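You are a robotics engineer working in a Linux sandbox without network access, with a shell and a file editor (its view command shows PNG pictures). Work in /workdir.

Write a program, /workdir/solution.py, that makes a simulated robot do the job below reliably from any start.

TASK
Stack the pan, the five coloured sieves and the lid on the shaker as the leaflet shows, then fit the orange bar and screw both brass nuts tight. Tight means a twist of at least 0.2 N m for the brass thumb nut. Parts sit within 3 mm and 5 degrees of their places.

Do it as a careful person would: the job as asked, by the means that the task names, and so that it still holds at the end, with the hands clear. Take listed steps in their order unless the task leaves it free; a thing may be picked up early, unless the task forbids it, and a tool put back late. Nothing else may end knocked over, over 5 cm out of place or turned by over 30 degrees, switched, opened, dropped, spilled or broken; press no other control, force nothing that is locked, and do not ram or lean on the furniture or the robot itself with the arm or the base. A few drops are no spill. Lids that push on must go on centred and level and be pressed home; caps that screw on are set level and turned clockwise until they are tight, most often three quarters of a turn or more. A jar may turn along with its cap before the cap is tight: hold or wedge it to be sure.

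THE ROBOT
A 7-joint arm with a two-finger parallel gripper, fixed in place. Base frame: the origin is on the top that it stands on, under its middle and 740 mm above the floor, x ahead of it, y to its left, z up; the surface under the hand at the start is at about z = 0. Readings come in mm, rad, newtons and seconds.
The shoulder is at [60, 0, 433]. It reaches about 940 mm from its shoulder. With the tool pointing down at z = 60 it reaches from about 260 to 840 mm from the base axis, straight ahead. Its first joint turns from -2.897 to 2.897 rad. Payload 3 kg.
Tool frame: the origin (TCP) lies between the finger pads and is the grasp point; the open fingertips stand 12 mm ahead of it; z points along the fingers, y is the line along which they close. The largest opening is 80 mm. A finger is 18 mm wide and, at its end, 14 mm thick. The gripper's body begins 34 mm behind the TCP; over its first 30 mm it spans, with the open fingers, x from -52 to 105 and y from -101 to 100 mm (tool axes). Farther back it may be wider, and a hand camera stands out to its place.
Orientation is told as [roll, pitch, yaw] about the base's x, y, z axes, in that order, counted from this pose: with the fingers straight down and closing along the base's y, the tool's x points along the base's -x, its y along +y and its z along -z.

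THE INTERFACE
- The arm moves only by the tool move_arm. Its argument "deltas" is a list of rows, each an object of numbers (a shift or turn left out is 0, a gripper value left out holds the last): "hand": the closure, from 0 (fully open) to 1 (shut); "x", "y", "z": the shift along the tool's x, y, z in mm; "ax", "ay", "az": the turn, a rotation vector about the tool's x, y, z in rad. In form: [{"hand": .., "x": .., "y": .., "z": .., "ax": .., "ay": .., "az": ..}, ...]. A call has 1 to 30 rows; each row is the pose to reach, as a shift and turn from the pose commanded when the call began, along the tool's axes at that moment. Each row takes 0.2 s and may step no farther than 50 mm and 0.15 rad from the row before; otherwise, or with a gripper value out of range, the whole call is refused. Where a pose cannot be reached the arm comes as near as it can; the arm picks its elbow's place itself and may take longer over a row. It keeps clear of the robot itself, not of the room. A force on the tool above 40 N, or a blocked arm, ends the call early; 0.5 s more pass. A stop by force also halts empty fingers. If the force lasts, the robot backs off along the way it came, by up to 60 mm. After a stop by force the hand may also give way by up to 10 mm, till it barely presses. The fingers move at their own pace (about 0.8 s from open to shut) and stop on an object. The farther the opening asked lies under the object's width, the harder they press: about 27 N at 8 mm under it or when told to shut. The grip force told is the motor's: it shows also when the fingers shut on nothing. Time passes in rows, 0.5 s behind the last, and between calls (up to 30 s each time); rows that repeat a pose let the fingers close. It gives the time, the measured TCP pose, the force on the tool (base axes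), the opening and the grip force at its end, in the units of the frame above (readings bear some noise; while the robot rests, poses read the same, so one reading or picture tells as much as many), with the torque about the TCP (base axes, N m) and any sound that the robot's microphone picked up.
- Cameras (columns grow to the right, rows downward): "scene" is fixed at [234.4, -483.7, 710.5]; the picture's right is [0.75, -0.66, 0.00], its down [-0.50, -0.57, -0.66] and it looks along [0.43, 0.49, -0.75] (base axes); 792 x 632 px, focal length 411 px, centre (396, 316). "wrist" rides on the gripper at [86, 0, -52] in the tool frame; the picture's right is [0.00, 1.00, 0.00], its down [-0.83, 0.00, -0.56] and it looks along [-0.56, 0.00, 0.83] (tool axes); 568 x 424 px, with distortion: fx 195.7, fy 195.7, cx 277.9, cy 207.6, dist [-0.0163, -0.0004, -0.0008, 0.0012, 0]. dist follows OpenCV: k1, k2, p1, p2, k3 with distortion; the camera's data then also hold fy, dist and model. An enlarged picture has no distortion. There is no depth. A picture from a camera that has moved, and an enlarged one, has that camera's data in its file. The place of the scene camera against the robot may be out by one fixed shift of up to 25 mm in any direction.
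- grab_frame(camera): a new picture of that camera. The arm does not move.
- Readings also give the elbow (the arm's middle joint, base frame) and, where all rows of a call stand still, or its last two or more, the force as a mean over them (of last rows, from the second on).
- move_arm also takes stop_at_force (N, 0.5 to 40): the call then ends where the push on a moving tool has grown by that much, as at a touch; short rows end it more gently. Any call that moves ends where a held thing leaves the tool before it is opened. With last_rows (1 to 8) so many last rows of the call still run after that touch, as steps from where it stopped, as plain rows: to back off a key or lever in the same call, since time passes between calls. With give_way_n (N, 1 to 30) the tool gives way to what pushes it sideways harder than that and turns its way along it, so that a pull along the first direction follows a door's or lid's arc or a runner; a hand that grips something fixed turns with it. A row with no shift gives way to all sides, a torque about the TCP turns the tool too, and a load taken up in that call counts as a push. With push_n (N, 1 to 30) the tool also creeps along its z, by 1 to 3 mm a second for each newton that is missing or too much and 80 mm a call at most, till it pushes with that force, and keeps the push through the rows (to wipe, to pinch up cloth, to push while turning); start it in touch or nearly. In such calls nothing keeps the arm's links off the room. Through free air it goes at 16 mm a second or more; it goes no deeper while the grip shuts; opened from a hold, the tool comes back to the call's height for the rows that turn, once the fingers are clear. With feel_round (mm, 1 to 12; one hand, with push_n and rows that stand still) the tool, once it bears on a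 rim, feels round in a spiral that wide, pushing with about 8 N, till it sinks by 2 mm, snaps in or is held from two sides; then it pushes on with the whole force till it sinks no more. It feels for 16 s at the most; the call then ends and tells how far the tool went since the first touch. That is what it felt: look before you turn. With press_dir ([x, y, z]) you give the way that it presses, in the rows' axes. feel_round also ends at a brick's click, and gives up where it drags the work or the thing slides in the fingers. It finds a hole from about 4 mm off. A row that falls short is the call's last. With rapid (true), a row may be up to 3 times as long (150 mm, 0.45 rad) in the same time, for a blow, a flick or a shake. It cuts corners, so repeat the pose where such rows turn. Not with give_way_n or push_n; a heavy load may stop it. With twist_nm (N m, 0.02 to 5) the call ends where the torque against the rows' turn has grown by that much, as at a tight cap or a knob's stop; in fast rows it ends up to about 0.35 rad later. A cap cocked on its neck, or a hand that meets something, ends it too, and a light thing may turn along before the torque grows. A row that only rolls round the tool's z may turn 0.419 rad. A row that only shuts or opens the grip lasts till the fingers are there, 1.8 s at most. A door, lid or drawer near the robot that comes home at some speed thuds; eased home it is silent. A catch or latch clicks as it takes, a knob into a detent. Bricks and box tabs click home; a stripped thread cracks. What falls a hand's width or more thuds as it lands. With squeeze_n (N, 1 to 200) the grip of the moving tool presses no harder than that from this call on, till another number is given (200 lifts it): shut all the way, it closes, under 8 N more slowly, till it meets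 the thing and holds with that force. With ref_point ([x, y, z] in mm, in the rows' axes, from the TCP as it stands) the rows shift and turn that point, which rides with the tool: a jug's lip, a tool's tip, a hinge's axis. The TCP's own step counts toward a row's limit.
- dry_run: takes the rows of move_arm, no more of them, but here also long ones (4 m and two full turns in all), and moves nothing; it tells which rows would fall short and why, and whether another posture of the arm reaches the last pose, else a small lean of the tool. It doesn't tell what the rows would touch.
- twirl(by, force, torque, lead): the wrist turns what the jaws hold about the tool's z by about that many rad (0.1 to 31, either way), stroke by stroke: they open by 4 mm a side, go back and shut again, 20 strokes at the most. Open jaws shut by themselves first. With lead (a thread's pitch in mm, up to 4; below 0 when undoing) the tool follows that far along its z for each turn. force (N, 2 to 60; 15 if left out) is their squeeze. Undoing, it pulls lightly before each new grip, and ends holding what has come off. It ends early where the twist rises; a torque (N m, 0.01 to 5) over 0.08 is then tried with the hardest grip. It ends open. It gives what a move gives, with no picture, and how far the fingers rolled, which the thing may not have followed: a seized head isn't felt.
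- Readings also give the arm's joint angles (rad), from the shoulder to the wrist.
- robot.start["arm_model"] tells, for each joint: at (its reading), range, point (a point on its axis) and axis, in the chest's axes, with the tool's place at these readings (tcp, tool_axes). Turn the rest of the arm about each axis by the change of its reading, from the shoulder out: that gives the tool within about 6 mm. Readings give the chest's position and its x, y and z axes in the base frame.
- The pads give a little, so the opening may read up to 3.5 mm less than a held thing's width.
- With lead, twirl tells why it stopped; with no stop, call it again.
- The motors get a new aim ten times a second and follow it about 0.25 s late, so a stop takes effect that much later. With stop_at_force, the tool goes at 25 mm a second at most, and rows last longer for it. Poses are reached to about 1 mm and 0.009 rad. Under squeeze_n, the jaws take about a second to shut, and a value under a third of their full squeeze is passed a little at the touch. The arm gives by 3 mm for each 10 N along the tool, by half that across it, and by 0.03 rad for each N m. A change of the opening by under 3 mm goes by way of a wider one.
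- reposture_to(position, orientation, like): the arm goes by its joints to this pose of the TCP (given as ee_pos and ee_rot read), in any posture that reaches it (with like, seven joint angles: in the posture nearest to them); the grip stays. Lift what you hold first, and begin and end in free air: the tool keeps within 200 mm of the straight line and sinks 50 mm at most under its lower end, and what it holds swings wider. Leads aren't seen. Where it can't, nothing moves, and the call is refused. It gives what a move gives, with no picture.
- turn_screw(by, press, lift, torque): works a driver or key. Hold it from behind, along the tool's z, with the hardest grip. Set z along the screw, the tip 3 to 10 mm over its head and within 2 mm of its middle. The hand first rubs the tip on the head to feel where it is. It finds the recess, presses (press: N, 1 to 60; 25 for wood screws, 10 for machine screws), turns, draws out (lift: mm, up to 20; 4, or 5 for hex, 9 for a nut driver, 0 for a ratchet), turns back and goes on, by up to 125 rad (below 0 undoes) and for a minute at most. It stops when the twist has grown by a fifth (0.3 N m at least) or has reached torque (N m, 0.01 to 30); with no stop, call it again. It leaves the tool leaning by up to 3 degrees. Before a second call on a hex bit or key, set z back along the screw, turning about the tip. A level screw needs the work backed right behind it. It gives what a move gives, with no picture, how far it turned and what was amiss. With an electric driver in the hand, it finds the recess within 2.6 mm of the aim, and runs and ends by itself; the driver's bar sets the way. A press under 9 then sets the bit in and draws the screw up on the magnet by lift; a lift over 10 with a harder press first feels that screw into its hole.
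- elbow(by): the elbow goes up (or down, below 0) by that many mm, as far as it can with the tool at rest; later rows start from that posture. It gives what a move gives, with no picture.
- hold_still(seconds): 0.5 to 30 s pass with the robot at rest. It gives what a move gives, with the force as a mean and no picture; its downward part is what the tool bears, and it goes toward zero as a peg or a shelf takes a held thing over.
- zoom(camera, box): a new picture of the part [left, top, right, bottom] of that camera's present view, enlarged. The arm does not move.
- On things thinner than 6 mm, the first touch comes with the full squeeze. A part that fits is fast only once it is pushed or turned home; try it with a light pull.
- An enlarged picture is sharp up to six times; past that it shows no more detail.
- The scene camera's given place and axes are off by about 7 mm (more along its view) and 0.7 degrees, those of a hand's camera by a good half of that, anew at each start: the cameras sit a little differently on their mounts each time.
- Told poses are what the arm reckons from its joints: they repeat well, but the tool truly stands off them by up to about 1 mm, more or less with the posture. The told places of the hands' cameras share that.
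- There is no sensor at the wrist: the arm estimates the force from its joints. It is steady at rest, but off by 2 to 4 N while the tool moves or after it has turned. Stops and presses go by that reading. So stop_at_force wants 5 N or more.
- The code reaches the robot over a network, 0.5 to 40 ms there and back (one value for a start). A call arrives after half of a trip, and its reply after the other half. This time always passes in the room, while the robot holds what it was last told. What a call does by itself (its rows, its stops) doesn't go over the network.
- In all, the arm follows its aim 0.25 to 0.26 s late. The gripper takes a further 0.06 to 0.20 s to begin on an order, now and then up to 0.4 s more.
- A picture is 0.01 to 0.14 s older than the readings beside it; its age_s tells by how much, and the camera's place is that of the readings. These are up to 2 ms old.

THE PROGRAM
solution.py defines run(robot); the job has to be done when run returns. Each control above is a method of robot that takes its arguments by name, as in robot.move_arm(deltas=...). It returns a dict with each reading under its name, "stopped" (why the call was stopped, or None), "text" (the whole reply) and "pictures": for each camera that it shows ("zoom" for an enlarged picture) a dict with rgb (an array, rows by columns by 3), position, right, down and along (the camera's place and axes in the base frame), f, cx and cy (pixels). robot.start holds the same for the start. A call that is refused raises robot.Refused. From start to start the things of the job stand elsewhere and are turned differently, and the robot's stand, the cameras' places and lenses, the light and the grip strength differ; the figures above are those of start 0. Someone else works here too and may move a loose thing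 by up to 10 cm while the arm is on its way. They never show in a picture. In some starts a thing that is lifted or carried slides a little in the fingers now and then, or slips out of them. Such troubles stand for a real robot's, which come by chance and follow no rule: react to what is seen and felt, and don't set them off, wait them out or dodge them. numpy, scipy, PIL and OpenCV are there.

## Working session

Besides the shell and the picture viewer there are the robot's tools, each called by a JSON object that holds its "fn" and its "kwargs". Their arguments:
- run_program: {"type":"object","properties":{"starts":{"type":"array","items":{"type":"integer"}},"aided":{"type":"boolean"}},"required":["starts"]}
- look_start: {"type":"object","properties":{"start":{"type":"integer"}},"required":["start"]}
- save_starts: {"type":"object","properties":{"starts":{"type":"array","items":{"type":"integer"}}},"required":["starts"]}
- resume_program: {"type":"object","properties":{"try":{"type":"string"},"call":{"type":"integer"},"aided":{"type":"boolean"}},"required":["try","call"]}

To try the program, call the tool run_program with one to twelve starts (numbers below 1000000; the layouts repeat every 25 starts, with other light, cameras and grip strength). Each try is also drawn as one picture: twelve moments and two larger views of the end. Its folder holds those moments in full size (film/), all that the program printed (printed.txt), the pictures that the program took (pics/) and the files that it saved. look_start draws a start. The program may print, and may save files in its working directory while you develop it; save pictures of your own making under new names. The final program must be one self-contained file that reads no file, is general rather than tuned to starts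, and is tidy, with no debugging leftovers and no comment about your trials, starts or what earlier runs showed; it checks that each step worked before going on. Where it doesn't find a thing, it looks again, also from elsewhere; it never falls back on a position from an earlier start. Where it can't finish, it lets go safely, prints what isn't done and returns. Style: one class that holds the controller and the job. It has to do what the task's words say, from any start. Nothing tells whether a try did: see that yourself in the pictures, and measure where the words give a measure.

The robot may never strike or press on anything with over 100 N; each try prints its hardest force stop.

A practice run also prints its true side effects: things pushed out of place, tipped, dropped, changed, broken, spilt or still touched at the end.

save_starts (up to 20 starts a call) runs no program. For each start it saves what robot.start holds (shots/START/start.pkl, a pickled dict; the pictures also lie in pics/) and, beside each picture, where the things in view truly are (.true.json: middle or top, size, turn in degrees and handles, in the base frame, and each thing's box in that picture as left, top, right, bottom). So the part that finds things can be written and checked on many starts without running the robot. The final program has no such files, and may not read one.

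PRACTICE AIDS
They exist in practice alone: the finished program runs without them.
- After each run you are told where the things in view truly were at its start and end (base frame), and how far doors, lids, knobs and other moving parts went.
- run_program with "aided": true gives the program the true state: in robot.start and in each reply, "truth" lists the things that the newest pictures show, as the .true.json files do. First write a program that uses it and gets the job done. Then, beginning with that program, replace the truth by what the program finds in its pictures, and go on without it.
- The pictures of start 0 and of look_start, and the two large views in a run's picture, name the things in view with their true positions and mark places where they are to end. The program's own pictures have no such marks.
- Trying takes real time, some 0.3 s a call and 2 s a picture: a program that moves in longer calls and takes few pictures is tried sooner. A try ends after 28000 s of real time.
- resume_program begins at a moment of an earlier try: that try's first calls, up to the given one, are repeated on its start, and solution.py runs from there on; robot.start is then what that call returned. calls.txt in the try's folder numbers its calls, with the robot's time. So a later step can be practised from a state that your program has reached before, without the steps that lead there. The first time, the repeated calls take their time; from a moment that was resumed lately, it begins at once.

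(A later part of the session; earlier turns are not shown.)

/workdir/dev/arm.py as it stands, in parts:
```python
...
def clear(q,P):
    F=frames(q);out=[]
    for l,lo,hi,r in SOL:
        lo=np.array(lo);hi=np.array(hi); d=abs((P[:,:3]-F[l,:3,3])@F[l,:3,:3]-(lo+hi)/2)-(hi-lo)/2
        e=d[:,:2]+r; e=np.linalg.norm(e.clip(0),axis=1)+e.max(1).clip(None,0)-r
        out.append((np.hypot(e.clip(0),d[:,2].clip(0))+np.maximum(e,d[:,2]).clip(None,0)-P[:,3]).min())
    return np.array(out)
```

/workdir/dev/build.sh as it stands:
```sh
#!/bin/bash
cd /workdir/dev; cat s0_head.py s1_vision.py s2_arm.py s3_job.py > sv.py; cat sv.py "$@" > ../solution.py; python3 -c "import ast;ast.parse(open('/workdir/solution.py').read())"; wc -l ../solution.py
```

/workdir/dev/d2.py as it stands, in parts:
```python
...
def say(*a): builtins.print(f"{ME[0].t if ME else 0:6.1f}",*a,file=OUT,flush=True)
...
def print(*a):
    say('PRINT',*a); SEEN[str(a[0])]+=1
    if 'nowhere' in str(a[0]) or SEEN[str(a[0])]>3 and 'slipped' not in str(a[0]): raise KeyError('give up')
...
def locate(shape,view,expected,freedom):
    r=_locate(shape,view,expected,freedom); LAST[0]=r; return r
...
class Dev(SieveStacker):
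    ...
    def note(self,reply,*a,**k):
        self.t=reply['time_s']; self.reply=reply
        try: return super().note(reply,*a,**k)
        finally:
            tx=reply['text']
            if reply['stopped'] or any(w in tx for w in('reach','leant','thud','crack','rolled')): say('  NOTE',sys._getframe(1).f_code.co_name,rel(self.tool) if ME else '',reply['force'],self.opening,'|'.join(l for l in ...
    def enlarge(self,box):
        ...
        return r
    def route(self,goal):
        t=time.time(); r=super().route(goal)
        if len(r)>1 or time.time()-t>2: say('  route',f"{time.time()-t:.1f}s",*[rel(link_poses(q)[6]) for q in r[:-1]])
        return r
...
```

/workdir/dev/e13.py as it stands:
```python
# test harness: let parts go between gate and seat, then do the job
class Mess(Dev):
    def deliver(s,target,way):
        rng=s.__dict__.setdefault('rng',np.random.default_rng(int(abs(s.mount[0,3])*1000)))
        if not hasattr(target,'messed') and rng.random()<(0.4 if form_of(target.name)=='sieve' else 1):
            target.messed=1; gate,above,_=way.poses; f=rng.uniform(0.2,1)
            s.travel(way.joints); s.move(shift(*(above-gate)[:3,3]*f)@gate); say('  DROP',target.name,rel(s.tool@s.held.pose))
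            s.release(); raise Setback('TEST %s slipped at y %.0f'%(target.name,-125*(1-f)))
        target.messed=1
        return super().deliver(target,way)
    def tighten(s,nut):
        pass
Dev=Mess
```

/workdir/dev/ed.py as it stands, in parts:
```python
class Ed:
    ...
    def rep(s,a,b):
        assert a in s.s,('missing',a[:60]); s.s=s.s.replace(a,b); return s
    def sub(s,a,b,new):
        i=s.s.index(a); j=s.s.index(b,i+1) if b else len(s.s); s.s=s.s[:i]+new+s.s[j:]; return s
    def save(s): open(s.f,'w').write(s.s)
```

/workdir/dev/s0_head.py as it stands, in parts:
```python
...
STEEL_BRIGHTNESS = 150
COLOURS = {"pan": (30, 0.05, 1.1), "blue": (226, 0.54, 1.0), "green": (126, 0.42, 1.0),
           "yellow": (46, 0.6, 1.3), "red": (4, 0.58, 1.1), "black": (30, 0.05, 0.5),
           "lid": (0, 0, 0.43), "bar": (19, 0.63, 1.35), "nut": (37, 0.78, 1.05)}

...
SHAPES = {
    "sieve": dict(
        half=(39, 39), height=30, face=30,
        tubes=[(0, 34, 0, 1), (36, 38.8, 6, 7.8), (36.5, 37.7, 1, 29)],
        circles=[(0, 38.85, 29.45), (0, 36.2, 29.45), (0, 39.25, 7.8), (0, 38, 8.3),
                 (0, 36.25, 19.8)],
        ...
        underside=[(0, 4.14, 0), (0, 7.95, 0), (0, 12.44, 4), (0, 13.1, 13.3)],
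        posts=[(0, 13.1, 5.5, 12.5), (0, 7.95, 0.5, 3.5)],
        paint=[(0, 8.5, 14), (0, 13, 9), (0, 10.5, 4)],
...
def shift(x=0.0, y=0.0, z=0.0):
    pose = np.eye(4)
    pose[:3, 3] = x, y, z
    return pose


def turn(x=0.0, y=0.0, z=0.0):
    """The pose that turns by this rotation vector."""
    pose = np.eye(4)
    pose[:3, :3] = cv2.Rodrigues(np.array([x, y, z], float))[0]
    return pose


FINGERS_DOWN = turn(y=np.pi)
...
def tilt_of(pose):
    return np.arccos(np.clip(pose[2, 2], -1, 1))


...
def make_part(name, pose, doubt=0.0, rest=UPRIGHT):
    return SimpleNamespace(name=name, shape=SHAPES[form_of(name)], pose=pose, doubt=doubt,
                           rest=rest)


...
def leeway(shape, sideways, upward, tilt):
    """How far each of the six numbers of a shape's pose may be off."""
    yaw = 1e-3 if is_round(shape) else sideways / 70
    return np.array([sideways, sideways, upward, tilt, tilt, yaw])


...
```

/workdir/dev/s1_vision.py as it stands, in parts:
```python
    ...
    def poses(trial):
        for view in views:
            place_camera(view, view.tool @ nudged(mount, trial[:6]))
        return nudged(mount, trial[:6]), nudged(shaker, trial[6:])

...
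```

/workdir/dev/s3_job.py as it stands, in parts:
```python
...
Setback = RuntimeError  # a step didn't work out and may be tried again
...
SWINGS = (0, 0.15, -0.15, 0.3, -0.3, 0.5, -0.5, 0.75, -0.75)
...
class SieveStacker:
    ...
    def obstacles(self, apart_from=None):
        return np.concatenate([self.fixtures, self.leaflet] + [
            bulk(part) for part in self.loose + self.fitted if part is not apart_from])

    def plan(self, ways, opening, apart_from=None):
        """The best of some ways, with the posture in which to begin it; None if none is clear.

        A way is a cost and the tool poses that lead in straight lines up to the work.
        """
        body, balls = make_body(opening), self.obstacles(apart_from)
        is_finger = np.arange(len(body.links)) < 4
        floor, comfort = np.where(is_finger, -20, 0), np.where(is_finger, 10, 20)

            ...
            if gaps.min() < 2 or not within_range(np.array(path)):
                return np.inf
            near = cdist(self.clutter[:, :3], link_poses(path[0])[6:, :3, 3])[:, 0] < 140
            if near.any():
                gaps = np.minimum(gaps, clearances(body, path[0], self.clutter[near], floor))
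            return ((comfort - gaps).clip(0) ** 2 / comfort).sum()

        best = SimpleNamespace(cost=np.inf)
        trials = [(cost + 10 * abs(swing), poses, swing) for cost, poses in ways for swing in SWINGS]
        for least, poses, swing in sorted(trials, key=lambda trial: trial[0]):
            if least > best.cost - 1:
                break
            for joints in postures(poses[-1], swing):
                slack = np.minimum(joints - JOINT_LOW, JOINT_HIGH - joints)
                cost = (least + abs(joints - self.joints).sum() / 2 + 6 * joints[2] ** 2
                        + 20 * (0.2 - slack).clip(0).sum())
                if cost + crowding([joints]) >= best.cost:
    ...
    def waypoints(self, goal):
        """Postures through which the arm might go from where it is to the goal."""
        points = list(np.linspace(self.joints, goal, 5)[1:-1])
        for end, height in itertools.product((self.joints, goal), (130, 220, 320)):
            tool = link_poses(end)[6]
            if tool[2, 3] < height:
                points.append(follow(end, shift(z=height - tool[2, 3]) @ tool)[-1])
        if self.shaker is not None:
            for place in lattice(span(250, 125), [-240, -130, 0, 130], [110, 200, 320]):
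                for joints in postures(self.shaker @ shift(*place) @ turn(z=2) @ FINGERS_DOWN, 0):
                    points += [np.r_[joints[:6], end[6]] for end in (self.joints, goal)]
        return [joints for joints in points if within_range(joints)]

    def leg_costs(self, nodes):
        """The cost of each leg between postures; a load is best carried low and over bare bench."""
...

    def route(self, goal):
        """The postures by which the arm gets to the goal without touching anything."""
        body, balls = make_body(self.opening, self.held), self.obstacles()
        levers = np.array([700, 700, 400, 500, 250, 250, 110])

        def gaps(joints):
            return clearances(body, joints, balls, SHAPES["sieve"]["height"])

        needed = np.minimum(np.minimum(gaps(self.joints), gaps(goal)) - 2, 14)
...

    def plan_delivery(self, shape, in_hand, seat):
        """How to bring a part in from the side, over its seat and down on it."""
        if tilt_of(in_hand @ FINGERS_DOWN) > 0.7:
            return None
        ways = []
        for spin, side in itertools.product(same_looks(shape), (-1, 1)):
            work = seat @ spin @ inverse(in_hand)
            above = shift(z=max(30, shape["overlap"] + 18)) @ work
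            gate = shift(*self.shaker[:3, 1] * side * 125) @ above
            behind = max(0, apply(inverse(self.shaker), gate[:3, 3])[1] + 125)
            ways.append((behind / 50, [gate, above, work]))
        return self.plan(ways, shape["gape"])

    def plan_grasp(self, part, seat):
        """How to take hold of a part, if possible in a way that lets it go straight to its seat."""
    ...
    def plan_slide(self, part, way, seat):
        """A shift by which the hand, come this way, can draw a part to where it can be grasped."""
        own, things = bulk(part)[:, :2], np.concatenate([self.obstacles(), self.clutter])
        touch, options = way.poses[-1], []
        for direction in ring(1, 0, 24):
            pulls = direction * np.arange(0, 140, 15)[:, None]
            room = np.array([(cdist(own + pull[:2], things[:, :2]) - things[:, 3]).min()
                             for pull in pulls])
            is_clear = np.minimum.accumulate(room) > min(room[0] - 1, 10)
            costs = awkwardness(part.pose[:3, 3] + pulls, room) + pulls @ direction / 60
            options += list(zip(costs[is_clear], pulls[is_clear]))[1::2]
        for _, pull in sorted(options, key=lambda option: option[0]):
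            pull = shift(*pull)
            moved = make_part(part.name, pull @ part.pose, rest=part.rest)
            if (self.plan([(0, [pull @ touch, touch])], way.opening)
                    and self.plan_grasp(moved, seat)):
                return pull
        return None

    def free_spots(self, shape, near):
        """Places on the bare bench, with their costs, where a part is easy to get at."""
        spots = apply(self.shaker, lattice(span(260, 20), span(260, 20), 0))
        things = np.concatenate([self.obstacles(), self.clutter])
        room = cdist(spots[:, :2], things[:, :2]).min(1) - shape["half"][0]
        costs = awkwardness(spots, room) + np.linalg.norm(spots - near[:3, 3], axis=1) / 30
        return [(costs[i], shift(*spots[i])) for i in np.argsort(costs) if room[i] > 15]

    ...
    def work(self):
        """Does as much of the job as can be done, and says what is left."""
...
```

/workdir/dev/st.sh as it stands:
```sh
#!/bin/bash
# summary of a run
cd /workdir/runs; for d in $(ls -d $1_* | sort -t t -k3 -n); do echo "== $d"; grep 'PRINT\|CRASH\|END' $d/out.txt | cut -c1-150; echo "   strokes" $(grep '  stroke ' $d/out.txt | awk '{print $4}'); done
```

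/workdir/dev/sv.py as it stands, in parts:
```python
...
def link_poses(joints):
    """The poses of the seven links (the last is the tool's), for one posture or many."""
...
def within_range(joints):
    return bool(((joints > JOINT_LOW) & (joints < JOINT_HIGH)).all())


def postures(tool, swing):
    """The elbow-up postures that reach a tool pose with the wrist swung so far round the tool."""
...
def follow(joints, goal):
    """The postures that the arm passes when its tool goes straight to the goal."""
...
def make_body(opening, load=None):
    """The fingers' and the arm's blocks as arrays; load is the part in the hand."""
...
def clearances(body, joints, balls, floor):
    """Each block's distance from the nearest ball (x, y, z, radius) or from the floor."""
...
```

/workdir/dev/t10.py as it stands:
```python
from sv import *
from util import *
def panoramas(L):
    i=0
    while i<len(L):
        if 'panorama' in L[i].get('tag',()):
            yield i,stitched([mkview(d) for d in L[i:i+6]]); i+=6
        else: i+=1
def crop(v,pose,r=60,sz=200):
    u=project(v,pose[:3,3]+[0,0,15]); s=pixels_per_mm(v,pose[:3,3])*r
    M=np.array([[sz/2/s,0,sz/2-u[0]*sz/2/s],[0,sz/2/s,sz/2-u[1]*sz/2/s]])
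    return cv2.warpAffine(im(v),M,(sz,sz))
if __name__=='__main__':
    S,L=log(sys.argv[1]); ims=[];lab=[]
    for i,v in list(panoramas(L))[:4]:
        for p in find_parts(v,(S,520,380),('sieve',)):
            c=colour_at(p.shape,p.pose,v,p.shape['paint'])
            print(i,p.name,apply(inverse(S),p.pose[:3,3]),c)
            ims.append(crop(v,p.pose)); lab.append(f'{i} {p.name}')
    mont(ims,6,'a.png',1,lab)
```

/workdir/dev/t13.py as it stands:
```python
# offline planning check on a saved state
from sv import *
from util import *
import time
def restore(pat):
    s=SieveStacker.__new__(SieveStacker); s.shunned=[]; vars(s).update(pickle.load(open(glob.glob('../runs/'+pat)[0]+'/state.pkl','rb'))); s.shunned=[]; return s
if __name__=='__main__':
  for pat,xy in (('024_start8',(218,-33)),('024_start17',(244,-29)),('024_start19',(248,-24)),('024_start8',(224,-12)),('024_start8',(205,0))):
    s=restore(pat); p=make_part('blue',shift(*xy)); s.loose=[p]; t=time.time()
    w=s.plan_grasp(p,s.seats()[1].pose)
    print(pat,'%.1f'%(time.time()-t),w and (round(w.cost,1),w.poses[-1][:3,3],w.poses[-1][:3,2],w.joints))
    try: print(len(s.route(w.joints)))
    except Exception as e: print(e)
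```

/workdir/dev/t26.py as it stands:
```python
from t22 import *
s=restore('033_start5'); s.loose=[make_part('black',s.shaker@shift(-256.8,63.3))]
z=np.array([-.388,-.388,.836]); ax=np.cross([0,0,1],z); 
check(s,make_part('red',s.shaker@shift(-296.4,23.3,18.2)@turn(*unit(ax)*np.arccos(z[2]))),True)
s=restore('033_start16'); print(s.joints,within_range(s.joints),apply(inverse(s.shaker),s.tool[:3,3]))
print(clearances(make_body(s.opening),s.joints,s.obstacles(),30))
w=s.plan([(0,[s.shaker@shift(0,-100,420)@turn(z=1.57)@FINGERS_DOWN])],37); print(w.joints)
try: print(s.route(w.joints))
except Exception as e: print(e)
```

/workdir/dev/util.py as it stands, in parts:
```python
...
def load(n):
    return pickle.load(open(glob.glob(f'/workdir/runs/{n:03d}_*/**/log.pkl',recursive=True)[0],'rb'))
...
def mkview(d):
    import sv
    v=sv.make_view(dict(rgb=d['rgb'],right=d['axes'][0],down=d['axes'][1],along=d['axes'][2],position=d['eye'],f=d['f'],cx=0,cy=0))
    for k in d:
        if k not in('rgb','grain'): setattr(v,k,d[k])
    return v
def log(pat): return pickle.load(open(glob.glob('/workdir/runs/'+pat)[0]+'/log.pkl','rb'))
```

```bash
cd /workdir/dev && python3 - <<'EOF'
from ed import Ed
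e=Ed('s0_head.py')
e.sub('COLOURS = {','           "lid": (0','''COLOURS = {"pan": (33, 0.1, 1.12), "blue": (227, 0.63, 1.35), "green": (130, 0.5, 1.15),
           "yellow": (44, 0.74, 1.6), "red": (3, 0.68, 1.4), "black": (33, 0.1, 0.54),
''').save()
e=Ed('s3_job.py')
e.sub('    def plan(self,','        trials = [','''    def judge(self, opening, apart_from=None):
        """A function that gives the cost of a path's nearness to things; too near is infinite."""
        body, balls = make_body(opening), self.obstacles(apart_from)
        is_finger = np.arange(len(body.links)) < 4
        floor, comfort = np.where(is_finger, -20, 0), np.where(is_finger, 10, 20)

        def crowding(path):
            gaps = np.min([clearances(body, joints, balls, floor) for joints in path], 0)
            if gaps.min() < 2 or not within_range(np.array(path)):
                return np.inf
            near = cdist(self.clutter[:, :3], link_poses(path[0])[6:, :3, 3])[:, 0] < 140
            if near.any():
                gaps = np.minimum(gaps, clearances(body, path[0], self.clutter[near], floor))
            return ((comfort - gaps).clip(0) ** 2 / comfort).sum()

        return crowding

    def plan(self, ways, opening, apart_from=None):
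        """The best of some ways, with the posture in which to begin it; None if none is clear.

        A way is a cost and the tool poses that lead in straight lines up to the work.
        """
        crowding, best = self.judge(opening, apart_from), SimpleNamespace(cost=np.inf)
''')
e.sub('        touch, options = way.poses[-1], []','        for direction','''        crowding, options = self.judge(way.opening), []
''')
e.sub('        for _, pull in sorted(options','    def free_spots','''        down = follow(self.joints, way.poses[-1])[-1]
        for _, pull in sorted(options, key=lambda option: option[0]):
            path = follow(down, shift(*pull) @ way.poses[-1])
            moved = make_part(part.name, shift(*pull) @ part.pose, rest=part.rest)
            if crowding(path) < crowding([down]) + 3 and self.plan_grasp(moved, seat):
                return shift(*pull)
        return None

''')
e.sub('    def route(self, goal):','    def plan_delivery(','''    def route(self, goal, retreat=0.1):
        """The postures by which the arm gets to the goal without touching anything.

        Where either end is close to something, the gap is to widen by retreat for each mm gone.
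        """
        body, balls = make_body(self.opening, self.held), self.obstacles()

        def gaps(joints):
            return clearances(body, joints, balls, SHAPES["sieve"]["height"])

        def length(start, end):
            return np.linalg.norm((end - start) * [700, 700, 400, 500, 250, 250, 110])

        margins = [(end, gaps(end) - 3) for end in (self.joints, goal)]

        def is_clear(joints):
            needed = np.minimum(*(gap + retreat * length(end, joints) for end, gap in margins))
            return (gaps(joints) >= needed.clip(None, 16)).all()

        def is_blocked(leg):
            start, end = nodes[list(leg)]
            return not all(map(is_clear, np.linspace(start, end, int(length(start, end) / 14) + 2)))

        nodes = np.array([self.joints, goal] + list(filter(is_clear, self.waypoints(goal))))
        costs = self.leg_costs(nodes)
        while True:
            totals, onward = dijkstra(costs, indices=1, return_predecessors=True)
            if np.isinf(totals[0]):
                break
            stops = [0]
            while stops[-1] != 1:
                stops.append(onward[stops[-1]])
            blocked = next(filter(is_blocked, zip(stops, stops[1:])), None)
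            if blocked is None:
                return nodes[stops[1:]]
            costs[blocked] = costs[blocked[::-1]] = np.inf
        if retreat:
            return self.route(goal, retreat=0)
        self.shunned.append(goal)
        raise Setback("there is no clear way for the arm")

''').save()
e=Ed('d2.py')
e.rep("""    def route(self,goal):
        t=time.time(); r=super().route(goal)
""","""    def route(self,goal,**k):
        t=time.time(); r=super().route(goal,**k)
        if k: say('  LAX')
""").rep("reply['force'],self.opening,'|'","reply['force'],self.opening,self.joints if '40 N' in tx else '','|'").save()
EOF
./build.sh d2.py e13.py; python3 t22.py | head -14; cat > t29.py <<'EOF'
from t22 import *
s=restore('033_start16'); w=s.plan([(0,[s.shaker@shift(0,-100,420)@turn(z=1.57)@FINGERS_DOWN])],37)
P=np.array([s.joints,w.joints]+s.waypoints(w.joints)); C=s.leg_costs(P); print(np.isfinite(C).sum(1)[:8]); 
for q in np.linspace(s.joints,w.joints,9): print(link_poses(q)[6][:3,3],clearances(make_body(37),q,s.obstacles(),30).min())
print(link_poses(s.joints)[6][:3,3],s.tool[:3,3])
EOF
python3 t29.py; cat > t30.py <<'EOF'
from t10 import *
R={}
for d in sorted(glob.glob('../runs/030_start*'))+sorted(glob.glob('../runs/033_start*')):
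    S,L=pickle.load(open(d+'/log.pkl','rb'))
    for x in L:
        if x.get('name') in('nut','bar','lid') and 'args' in x and x['quality']>.55:
            sh=SHAPES[x['name']]; a=x['args']; studs=(len(a)>3 and a[3]) or x['tag'][0] in('deliver','gauge')
            p,q=locate(dict(sh,holes=[]) if studs else sh,mkview(x),x['expected'],leeway(sh,*a[:3]))
            R.setdefault((x['name'],x['tag'][0],studs),[]).append([x['quality'],q,*(p-x['pose'])[:3,3],tilt_of(x['pose']),tilt_of(p)])
for k in sorted(R): print(k,len(R[k]),*np.percentile(R[k],[0,50,100],axis=0).T)
EOF
python3 t30.py
```

```text
1655 ../solution.py
bar [ 468. -287.] D 499 grasp None 1.0
  touch (np.float64(30.935281624019968), array([-39.,   0.,  24.]), np.float64(0.0), array([-1.36,  0.87,  0.64,  2.09, -1.06,  0.55, -0.75])) 5.3
[  4 100  30 102 100   4  97  97]
[469.04  17.08 252.  ] 73.78608617043446
[423.65 -47.5  178.59] 53.82487653748121
[379.1  -67.27 131.02] 8.72127644385288
[360.03 -60.58 114.13] 2.100743172701516
[372.29 -54.66 129.35] -9.313598393970809
[403.02 -71.66 174.44] -3.8618988000421037
[ 429.26 -118.53  243.76] 3.909789661838678
[ 430.58 -185.21  328.96] 88.44593167701568
[ 399.25 -251.34  420.  ] 134.65136447765832
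[469.04  17.08 252.  ] [469.1  17.  252.6]
('bar', 'deliver', True) 9 [0.88 0.95 0.95] [0.88 0.95 0.95] [0. 0. 0.] [0. 0. 0.] [0. 0. 0.] [0.   0.01 0.02] [0.   0.01 0.02]
('bar', 'measure_held', False) 18 [0.88 0.95 1.  ] [0.87 0.94 1.  ] [-0.21 -0.01  0.02] [-0.06  0.    0.14] [-0.32  0.    0.04] [0.   0.01 0.09] [0.   0.01 0.09]
('bar', 'measure_held', True) 9 [0.88 0.92 0.98] [0.88 0.92 0.98] [0. 0. 0.] [-0.  0.  0.] [0. 0. 0.] [0.   0.01 0.01] [0.   0.01 0.01]
('lid', 'deliver', True) 9 [0.82 0.87 0.94] [0.82 0.87 0.94] [0. 0. 0.] [0. 0. 0.] [0. 0. 0.] [0.   0.01 0.01] [0.   0.01 0.01]
('lid', 'measure_held', False) 18 [0.7  0.8  0.88] [0.7  0.8  0.88] [0.   0.   0.01] [-0.  0.  0.] [0. 0. 0.] [0.01 0.01 0.02] [0.01 0.01 0.02]
('lid', 'measure_held', True) 9 [0.68 0.78 0.85] [0.68 0.78 0.85] [0.   0.   0.01] [-0.01  0.    0.  ] [0.   0.   0.01] [0.   0.01 0.01] [0.   0.01 0.01]
('nut', 'deliver', True) 16 [0.71 0.85 0.92] [0.75 0.86 0.92] [-0.46 -0.    0.48] [-0.52 -0.12  0.22] [0.01 0.26 0.46] [0.   0.   0.01] [0.   0.01 0.01]
('nut', 'gauge', True) 16 [0.74 0.84 0.91] [0.76 0.86 0.93] [-0.12  0.07  0.21] [-0.23 -0.1   0.14] [0.06 0.16 0.24] [0. 0. 0.] [0. 0. 0.]
('nut', 'measure_held', False) 33 [0.86 0.95 0.99] [0.83 0.94 0.98] [-0.07 -0.    0.03] [-0.05 -0.    0.04] [-0.04  0.01  0.03] [0.   0.   0.01] [0.   0.   0.01]
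('nut', 'measure_held', True) 16 [0.78 0.89 0.97] [0.78 0.89 0.97] [0. 0. 0.] [0. 0. 0.] [0. 0. 0.] [0.   0.   0.01] [0.   0.   0.01]Traceback (most recent call last):
  File "/workdir/dev/t22.py", line 11, in <module>
    s=restore(pat); s.drift=np.zeros(2); s.set_shaker(s.shaker); check(s,make_part(name,pose))
                                                                 ~~~~~^^^^^^^^^^^^^^^^^^^^^^^^
  File "/workdir/dev/t22.py", line 8, in check
    if w: r=s.plan_slide(p,w.poses[1],seat); print('  pull',None if r is None else r[:3,3]@s.shaker[:3,:3],round(time.time()-t,1))
            ~~~~~~~~~~~~^^^^^^^^^^^^^^^^^^^
  File "/workdir/dev/sv.py", line 1107, in plan_slide
    crowding, options = self.judge(way.opening), []
                                   ^^^^^^^^^^^
AttributeError: 'numpy.ndarray' object has no attribute 'opening'
```

```bash
cd /workdir/dev && python3 - <<'EOF'
from ed import Ed
Ed('s0_head.py').rep("(0, 13.1, 5.5, 12.5)","(0, 13.25, 5.5, 12.5)").save()
e=Ed('s3_job.py')
e.sub('        for end, height in itertools.product((self.joints, goal)','        if self.shaker is not None','''        for end in (self.joints, goal):
            tool = link_poses(end)[6]
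            points += [joints for swing in SWINGS for joints in postures(tool, swing)]
            points += [follow(end, shift(z=height - tool[2, 3]) @ tool)[-1]
                       for height in (130, 220, 320) if height > tool[2, 3]]
''').save()
Ed('t22.py').rep("r=s.plan_slide(p,w.poses[1],seat)","s.joints=w.joints; r=s.plan_slide(p,w,seat)").save()
EOF
./build.sh d2.py e13.py; python3 t22.py | grep -v touch; python3 t26.py | tail -4
```

```text
1656 ../solution.py
bar [ 468. -287.] D 499 grasp None 0.6
  pull [ 19.44 -72.44   0.  ] 6.1
nut [ 569. -180.] D 540 grasp (np.float64(46.73749919864581), np.float64(2.8415926535897933)) 1.4
bar [ 48. 528.] D 528 grasp None 0.5
  pull [12.97 -7.54  0.  ] 2.6
pan [286. 836.] D 866 grasp None 0.7
  pull [-11.69 -43.46   0.  ] 1.6
pan [240. 858.] D 877 grasp None 0.7
  pull [ 19.35 -72.46   0.  ] 1.6
pan [240. 867.] D 885 grasp None 0.6
  pull [  -0.09 -105.      0.  ] 1.6
pan [240. 875.] D 893 grasp None 0.6
pan [290. 815.] D 847 grasp (np.float64(58.286621754921086), np.float64(2.691592653589793)) 0.8
pan [286. 836.] D 866 grasp None 0.8
  pull [-11.68 -43.46   0.  ] 1.7
pan [240. 858.] D 877 grasp None 0.8
  pull [ -0.05 -75.     0.  ] 2.0
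pan [240. 867.] D 885 grasp None 0.8
  pull [ -0.03 -45.     0.  ] 1.8
pan [290. 852.] D 882 grasp None 0.7
  pull [-31.84 -31.8    0.  ] 1.7
pan [340. 833.] D 879 grasp None 0.7
  pull [-38.99 -22.47   0.  ] 1.6
pan [340. 843.] D 888 grasp None 0.7
  pull [-38.99 -22.47   0.  ] 1.6
[-0.64 -0.37 -0.    2.49  0.    1.02 -1.42]
[[ 1.74  0.6  -1.21  2.63 -1.09  0.85 -0.49]
 [ 0.15 -0.5  -0.74  2.47 -0.37  1.08 -1.12]
 [-0.64 -0.37 -0.    2.49  0.    1.02 -1.42]]
```

```bash
cd /workdir/dev && sed -i 's/crowding(\[down\]) + 3 and/crowding([down]) + 8 and/' s3_job.py && ./build.sh d2.py e13.py; python3 t22.py | grep -v touch | head -5
```

```text
1656 ../solution.py
bar [ 468. -287.] D 499 grasp None 0.6
  pull [ 19.44 -72.44   0.  ] 5.0
nut [ 569. -180.] D 540 grasp (np.float64(46.73749919864581), np.float64(2.8415926535897933)) 1.3
bar [ 48. 528.] D 528 grasp None 0.4
  pull [ -0.04 -15.     0.  ] 1.3
```

{"fn": "run_program", "kwargs": {"starts": [3,7,15,21,22,37,48,39]}}

```text
start 3: the program ran to its end; ended at 769 s after 573 calls; force stops 0; side effects: none; picture: runs/037_start3/film.png
truly, at the start (base frame, mm): sieve pan middle [817.0, -204.0, 15.0], turned -125.0 degrees; blue sieve middle [206.0, 18.0, 15.0], turned -104.0 degrees; green sieve middle [495.0, -363.0, 15.0], turned 135.0 degrees; yellow sieve middle [424.0, 77.0, 15.0], turned -109.0 degrees; red sieve middle [352.0, -38.0, 15.0], turned -62.0 degrees; black sieve middle [341.0, -210.0, 15.0], turned 51.0 degrees; sieve lid middle [658.0, -324.0, 14.0], turned 128.0 degrees; clamp bar middle [545.0, -68.0, 6.0], turned 0.0 degrees; brass thumb nut middle [602.0, -385.0, 7.0], turned 96.0 degrees; brass thumb nut middle [663.0, -147.0, 7.0], turned -34.0 degrees
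truly, at the end (base frame, mm): sieve pan middle [470.0, -181.0, 51.0], turned -64.0 degrees; blue sieve middle [471.0, -181.0, 75.0], turned -109.0 degrees; green sieve middle [470.0, -181.0, 99.0], turned 135.0 degrees; yellow sieve middle [470.0, -180.0, 123.0], turned -170.0 degrees; red sieve middle [470.0, -180.0, 147.0], turned 178.0 degrees; black sieve middle [470.0, -181.0, 171.0], turned 48.0 degrees; sieve lid middle [469.0, -181.0, 194.0], turned 130.0 degrees; clamp bar middle [471.0, -181.0, 214.0], turned -45.0 degrees; brass thumb nut middle [418.0, -128.0, 234.0], turned 139.0 degrees; brass thumb nut middle [523.0, -233.0, 234.0], turned -157.0 degrees; bearing bar middle [737.0, -433.0, 15.0], turned -45.0 degrees; sieve leaflet middle [677.0, 93.0, 133.0], turned -40.0 degrees
solution.py:350: RuntimeWarning: divide by zero encountered in scalar divide
  graze = np.arccos(min(1, radius / np.hypot(eye[0] - x, eye[1])))

start 7: the program ran to its end; ended at 1648 s after 1302 calls; force stops 0; side effects: none; picture: runs/037_start7/film.png
truly, at the start (base frame, mm): sieve pan middle [710.0, -347.0, 15.0], turned -34.0 degrees; blue sieve middle [239.0, -32.0, 15.0], turned -100.0 degrees; green sieve middle [449.0, -457.0, 15.0], turned -138.0 degrees; yellow sieve middle [419.0, 56.0, 15.0], turned -77.0 degrees; red sieve middle [553.0, -69.0, 15.0], turned -19.0 degrees; black sieve middle [292.0, 115.0, 15.0], turned -67.0 degrees; sieve lid middle [652.0, -203.0, 14.0], turned 47.0 degrees; clamp bar middle [327.0, -176.0, 6.0], turned 123.0 degrees; brass thumb nut middle [606.0, -341.0, 7.0], turned 27.0 degrees; brass thumb nut middle [525.0, -310.0, 7.0], turned 158.0 degrees; yellow t-shirt middle [241.0, 270.0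, 35.0], its own corners (two of the hem, then the upper outer ends) [[301.0, 323.0, 2.0], [261.0, 257.0, 1.0], [160.0, 327.0, 1.0], [336.0, 261.0, 3.0]], the middle of its top edge [139.0, 242.0, 2.0], 17% lying open; sieve leaflet middle [711.0, 23.0, 133.0], turned -42.0 degrees
truly, at the end (base frame, mm): sieve pan middle [470.0, -181.0, 51.0], turned 133.0 degrees; blue sieve middle [470.0, -181.0, 75.0], turned 41.0 degrees; green sieve middle [470.0, -181.0, 99.0], turned -109.0 degrees; yellow sieve middle [470.0, -180.0, 123.0], turned -122.0 degrees; red sieve middle [470.0, -180.0, 147.0], turned -138.0 degrees; black sieve middle [470.0, -180.0, 171.0], turned 124.0 degrees; sieve lid middle [471.0, -180.0, 194.0], turned 60.0 degrees; clamp bar middle [470.0, -180.0, 214.0], turned 135.0 degrees; brass thumb nut middle [418.0, -128.0, 234.0], turned 58.0 degrees; brass thumb nut middle [478.0, -279.0, 14.0], turned 135.0 degrees; sieve leaflet middle [711.0, 23.0, 133.0], turned -42.0 degrees
solution.py:350: RuntimeWarning: divide by zero encountered in scalar divide
  graze = np.arccos(min(1, radius / np.hypot(eye[0] - x, eye[1])))

start 15: the program ran to its end; ended at 786 s after 529 calls; force stops 0; side effects: none; picture: runs/037_start15/film.png
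truly, at the start (base frame, mm): sieve pan middle [757.0, 303.0, 15.0], turned 97.0 degrees; blue sieve middle [277.0, 146.0, 15.0], turned 130.0 degrees; green sieve middle [585.0, 9.0, 15.0], turned 108.0 degrees; yellow sieve middle [318.0, 293.0, 15.0], turned 26.0 degrees; red sieve middle [455.0, 68.0, 15.0], turned -117.0 degrees; black sieve middle [141.0, 243.0, 15.0], turned 10.0 degrees; sieve lid middle [712.0, 104.0, 14.0], turned -72.0 degrees; clamp bar middle [496.0, 344.0, 6.0], turned -20.0 degrees; brass thumb nut middle [667.0, 308.0, 7.0], turned -94.0 degrees; brass thumb nut middle [688.0, 381.0, 7.0], turned 16.0 degrees; sieve leaflet middle [387.0, 533.0, 133.0], turned -4.0 degrees
truly, at the end (base frame, mm): sieve pan middle [460.0, 205.0, 51.0], turned -174.0 degrees; blue sieve middle [460.0, 205.0, 75.0], turned 40.0 degrees; green sieve middle [460.0, 205.0, 99.0], turned 123.0 degrees; yellow sieve middle [460.0, 205.0, 123.0], turned 25.0 degrees; red sieve middle [460.0, 204.0, 147.0], turned -116.0 degrees; black sieve middle [460.0, 205.0, 171.0], turned -77.0 degrees; sieve lid middle [460.0, 204.0, 194.0], turned -41.0 degrees; clamp bar middle [460.0, 206.0, 214.0], turned -180.0 degrees; brass thumb nut middle [386.0, 205.0, 234.0], turned -48.0 degrees; brass thumb nut middle [534.0, 205.0, 234.0], turned -30.0 degrees; bearing bar middle [827.0, 215.0, 15.0], turned 0.0 degrees; sieve leaflet middle [387.0, 533.0, 133.0], turned -4.0 degrees
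solution.py:350: RuntimeWarning: divide by zero encountered in scalar divide
  graze = np.arccos(min(1, radius / np.hypot(eye[0] - x, eye[1])))

start 21: the program ran to its end; ended at 2618 s after 1261 calls; force stops 0; side effects: none; picture: runs/037_start21/film.png
truly, at the start (base frame, mm): sieve pan middle [390.0, -362.0, 15.0], turned 61.0 degrees; blue sieve middle [211.0, 34.0, 15.0], turned -72.0 degrees; green sieve middle [608.0, -154.0, 15.0], turned 62.0 degrees; yellow sieve middle [321.0, -42.0, 15.0], turned -80.0 degrees; red sieve middle [482.0, -5.0, 15.0], turned -93.0 degrees; black sieve middle [349.0, 133.0, 15.0], turned 76.0 degrees; sieve lid middle [620.0, -321.0, 14.0], turned -10.0 degrees; clamp bar middle [760.0, -220.0, 6.0], turned 164.0 degrees; brass thumb nut middle [462.0, -298.0, 7.0], turned -136.0 degrees; brass thumb nut middle [492.0, -506.0, 7.0], turned -179.0 degrees
truly, at the end (base frame, mm): sieve pan middle [435.0, -144.0, 51.0], turned 166.0 degrees; blue sieve middle [435.0, -145.0, 75.0], turned -88.0 degrees; green sieve middle [435.0, -144.0, 99.0], turned -88.0 degrees; yellow sieve middle [435.0, -144.0, 123.0], turned 177.0 degrees; red sieve middle [436.0, -144.0, 147.0], turned 98.0 degrees; black sieve middle [436.0, -144.0, 171.0], turned -1.0 degrees; sieve lid middle [340.0, -214.0, 14.0], turned -65.0 degrees; clamp bar middle [760.0, -220.0, 6.0], turned 164.0 degrees; sieve leaflet middle [632.0, 132.0, 133.0], turned -40.0 degrees; yellow t-shirt middle [206.0, 305.0, 35.0], its own corners (two of the hem, then the upper outer ends) [[266.0, 359.0, 2.0], [225.0, 292.0, 1.0], [125.0, 363.0, 1.0], [300.0, 296.0, 3.0]], the middle of its top edge [104.0, 277.0, 2.0], 17%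 lying open
solution.py:350: RuntimeWarning: divide by zero encountered in scalar divide
  graze = np.arccos(min(1, radius / np.hypot(eye[0] - x, eye[1])))

start 22: the program ran to its end; ended at 369 s after 198 calls; force stops 0; side effects: none; picture: runs/037_start22/film.png
truly, at the start (base frame, mm): sieve pan middle [569.0, -538.0, 15.0], turned -164.0 degrees; blue sieve middle [475.0, -16.0, 15.0], turned -25.0 degrees; green sieve middle [619.0, -390.0, 15.0], turned -45.0 degrees; yellow sieve middle [626.0, -117.0, 15.0], turned 143.0 degrees; red sieve middle [318.0, -143.0, 15.0], turned -105.0 degrees; black sieve middle [342.0, 154.0, 15.0], turned -177.0 degrees; sieve lid middle [678.0, -297.0, 14.0], turned -35.0 degrees; clamp bar middle [496.0, -386.0, 6.0], turned -49.0 degrees; brass thumb nut middle [733.0, -362.0, 7.0], turned -33.0 degrees; brass thumb nut middle [739.0, -187.0, 7.0], turned -56.0 degrees; sieve leaflet middle [744.0, 20.0, 133.0], turned -44.0 degrees
truly, at the end (base frame, mm): sieve pan middle [471.0, -181.0, 51.0], turned -76.0 degrees; blue sieve middle [412.0, -244.0, 31.0], turned 60.0 degrees; green sieve middle [619.0, -390.0, 15.0], turned -45.0 degrees; yellow sieve middle [626.0, -117.0, 15.0], turned 143.0 degrees; red sieve middle [318.0, -143.0, 15.0], turned -105.0 degrees; black sieve middle [342.0, 154.0, 15.0], turned -177.0 degrees; sieve lid middle [678.0, -297.0, 14.0], turned -35.0 degrees; clamp bar middle [496.0, -386.0, 6.0], turned -49.0 degrees; brass thumb nut middle [733.0, -362.0, 7.0], turned -33.0 degrees; brass thumb nut middle [739.0, -187.0, 7.0], turned -56.0 degrees; sieve leaflet middle [744.0, 20.0, 133.0], turned -44.0 degrees
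solution.py:350: RuntimeWarning: divide by zero encountered in scalar divide
  graze = np.arccos(min(1, radius / np.hypot(eye[0] - x, eye[1])))

start 37: the program ran to its end; ended at 439 s after 248 calls; force stops 0; side effects: none; picture: runs/037_start37/film.png
truly, at the start (base frame, mm): sieve pan middle [305.0, 786.0, 15.0], turned 36.0 degrees; blue sieve middle [-45.0, 263.0, 15.0], turned 26.0 degrees; green sieve middle [332.0, 575.0, 15.0], turned -45.0 degrees; yellow sieve middle [316.0, 352.0, 15.0], turned -178.0 degrees; red sieve middle [108.0, 298.0, 15.0], turned 53.0 degrees; black sieve middle [-170.0, 388.0, 15.0], turned 54.0 degrees; sieve lid middle [219.0, 677.0, 14.0], turned 18.0 degrees; clamp bar middle [48.0, 528.0, 6.0], turned 26.0 degrees; brass thumb nut middle [457.0, 462.0, 7.0], turned 45.0 degrees; brass thumb nut middle [476.0, 601.0, 7.0], turned 116.0 degrees
truly, at the end (base frame, mm): sieve pan middle [180.0, 470.0, 51.0], turned 141.0 degrees; blue sieve middle [279.0, 365.0, 34.0], turned 163.0 degrees; green sieve middle [332.0, 575.0, 15.0], turned -45.0 degrees; yellow sieve middle [316.0, 352.0, 15.0], turned -178.0 degrees; red sieve middle [108.0, 298.0, 15.0], turned 53.0 degrees; black sieve middle [-170.0, 388.0, 15.0], turned 54.0 degrees; sieve lid middle [219.0, 677.0, 14.0], turned 18.0 degrees; clamp bar middle [48.0, 528.0, 6.0], turned 26.0 degrees; brass thumb nut middle [457.0, 462.0, 7.0], turned 45.0 degrees; brass thumb nut middle [476.0, 601.0, 7.0], turned 116.0 degrees; sieve leaflet middle [11.0, 716.0, 133.0], turned 46.0 degrees
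solution.py:350: RuntimeWarning: divide by zero encountered in scalar divide
  graze = np.arccos(min(1, radius / np.hypot(eye[0] - x, eye[1])))

start 48: the program ran to its end; ended at 2022 s after 1011 calls; force stops 0; side effects: sv bar on the floor; picture: runs/037_start48/film.png
truly, at the start (base frame, mm): sieve pan middle [293.0, 775.0, 15.0], turned -124.0 degrees; blue sieve middle [-96.0, 303.0, 15.0], turned 30.0 degrees; green sieve middle [346.0, 459.0, 15.0], turned 7.0 degrees; yellow sieve middle [3.0, 468.0, 15.0], turned -136.0 degrees; red sieve middle [69.0, 343.0, 15.0], turned 42.0 degrees; black sieve middle [310.0, 326.0, 15.0], turned 143.0 degrees; sieve lid middle [454.0, 548.0, 14.0], turned 20.0 degrees; clamp bar middle [144.0, 621.0, 6.0], turned -133.0 degrees; brass thumb nut middle [398.0, 659.0, 7.0], turned -134.0 degrees; brass thumb nut middle [290.0, 651.0, 7.0], turned -5.0 degrees
truly, at the end (base frame, mm): sieve pan middle [180.0, 470.0, 51.0], turned -16.0 degrees; blue sieve middle [180.0, 471.0, 75.0], turned -14.0 degrees; green sieve middle [180.0, 470.0, 99.0], turned 7.0 degrees; yellow sieve middle [180.0, 471.0, 123.0], turned -140.0 degrees; red sieve middle [180.0, 470.0, 147.0], turned -169.0 degrees; black sieve middle [180.0, 471.0, 171.0], turned 161.0 degrees; sieve lid middle [180.0, 471.0, 194.0], turned 50.0 degrees; brass thumb nut middle [398.0, 659.0, 7.0], turned -134.0 degrees; brass thumb nut middle [290.0, 651.0, 7.0], turned -5.0 degrees; bearing bar middle [433.0, 737.0, 15.0], turned 45.0 degrees; bearing bar middle [467.0, 771.0, 15.0], turned 45.0 degrees; drip pan middle [551.0, 813.0, 9.0], turned 45.0 degrees; paint chute middle [491.0, 880.0, 9.0], turned 45.0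 degrees; black thumb nut middle [385.0, 838.0, 7.0], turned 45.0 degrees
solution.py:350: RuntimeWarning: divide by zero encountered in scalar divide
  graze = np.arccos(min(1, radius / np.hypot(eye[0] - x, eye[1])))

start 39: the program ran to its end; ended at 698 s after 394 calls; force stops 0; side effects: sv black on the floor; picture: runs/037_start39/film.png
truly, at the start (base frame, mm): sieve pan middle [325.0, -735.0, 15.0], turned 62.0 degrees; blue sieve middle [12.0, -177.0, 15.0], turned -117.0 degrees; green sieve middle [24.0, -604.0, 15.0], turned -15.0 degrees; yellow sieve middle [216.0, -275.0, 15.0], turned 150.0 degrees; red sieve middle [58.0, -287.0, 15.0], turned -68.0 degrees; black sieve middle [-65.0, -414.0, 15.0], turned 16.0 degrees; sieve lid middle [235.0, -625.0, 14.0], turned -90.0 degrees; clamp bar middle [239.0, -448.0, 6.0], turned -66.0 degrees; brass thumb nut middle [107.0, -645.0, 7.0], turned -167.0 degrees; brass thumb nut middle [-26.0, -791.0, 7.0], turned -84.0 degrees
truly, at the end (base frame, mm): sieve pan middle [105.0, -460.0, 51.0], turned 107.0 degrees; blue sieve middle [105.0, -460.0, 75.0], turned -116.0 degrees; green sieve middle [105.0, -460.0, 99.0], turned 45.0 degrees; yellow sieve middle [105.0, -461.0, 123.0], turned 30.0 degrees; red sieve middle [104.0, -461.0, 147.0], turned -127.0 degrees; sieve lid middle [235.0, -625.0, 14.0], turned -90.0 degrees; clamp bar middle [239.0, -448.0, 6.0], turned -66.0 degrees; brass thumb nut middle [107.0, -645.0, 7.0], turned -167.0 degrees; brass thumb nut middle [-26.0, -791.0, 7.0], turned -84.0 degrees; sieve leaflet middle [435.0, -424.0, 133.0], turned -96.0 degrees
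solution.py:350: RuntimeWarning: divide by zero encountered in scalar divide
  graze = np.arccos(min(1, radius / np.hypot(eye[0] - x, eye[1])))
```

```bash
cd /workdir/dev && ./st.sh 037 | grep -v 'strokes\|END' | sed 's/PRINT Setback: //'; grep -c LAX ../runs/037*/out.txt
```

```text
== 037_start3
 234.5 TEST black slipped at y -15
 326.0 TEST lid slipped at y -28
 504.4 TEST bar slipped at y -12
 558.4 TEST nut slipped at y -98
 614.8 TEST nut slipped at y -64
 768.6 PRINT The stack is built and clamped.
== 037_start7
  60.9 TEST pan slipped at y -60
 239.7 TEST blue slipped at y -67
 279.7 the blue isn't where it was seen
 551.3 TEST lid slipped at y -97
 627.2 TEST bar slipped at y -90
 707.8 the nut slipped out of the fingers
 756.9 the nut isn't where it was seen
 826.0 the nut slipped out of the fingers
 914.7 TEST nut slipped at y -32
1120.5 the hand can't get at the nut
1285.9 the hand can't get at the nut
1447.0 the hand can't get at the nut
1617.3 the hand can't get at the nut
1617.3 CRASH Traceback (most recent call last):
== 037_start15
  59.2 TEST pan slipped at y -24
 478.8 the black has shifted in the fingers
 530.4 TEST lid slipped at y -34
 643.4 TEST bar slipped at y -56
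 701.5 TEST nut slipped at y -88
 753.8 TEST nut slipped at y -93
 786.5 PRINT The stack is built and clamped.
== 037_start21
 220.7 TEST yellow slipped at y -97
 277.2 the red slipped out of the fingers
 311.1 TEST red slipped at y -29
 455.9 TEST lid slipped at y -54
 819.4 the lid isn't where it was seen
1170.6 the hand can't get at the lid
1510.4 the lid isn't where it was seen
1863.0 the lid isn't where it was seen
2262.5 the hand can't get at the lid
2617.6 the lid isn't where it was seen
2617.6 CRASH Traceback (most recent call last):
== 037_start22
 114.5 TEST blue slipped at y -42
 318.7 the blue is nowhere to be seen
 318.7 CRASH Traceback (most recent call last):
== 037_start37
 123.6 the blue slipped out of the fingers
 160.3 TEST blue slipped at y -53
 386.8 the blue is nowhere to be seen
 386.8 CRASH Traceback (most recent call last):
== 037_start39
 110.2 TEST blue slipped at y -18
 229.1 there is no clear way for the arm
 341.9 TEST black slipped at y -44
 625.1 the black is nowhere to be seen
 625.1 CRASH Traceback (most recent call last):
== 037_start48
  45.9 the pan isn't where it was seen
 384.3 TEST lid slipped at y -15
 480.6 TEST bar slipped at y -57
 874.8 the bar isn't where it was seen
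1247.1 the bar isn't where it was seen
1640.4 the bar isn't where it was seen
2022.0 the bar isn't where it was seen
2022.0 CRASH Traceback (most recent call last):
../runs/037_start15/out.txt:1
../runs/037_start21/out.txt:0
../runs/037_start22/out.txt:0
../runs/037_start3/out.txt:0
../runs/037_start37/out.txt:0
../runs/037_start39/out.txt:0
../runs/037_start48/out.txt:0
../runs/037_start7/out.txt:0
```

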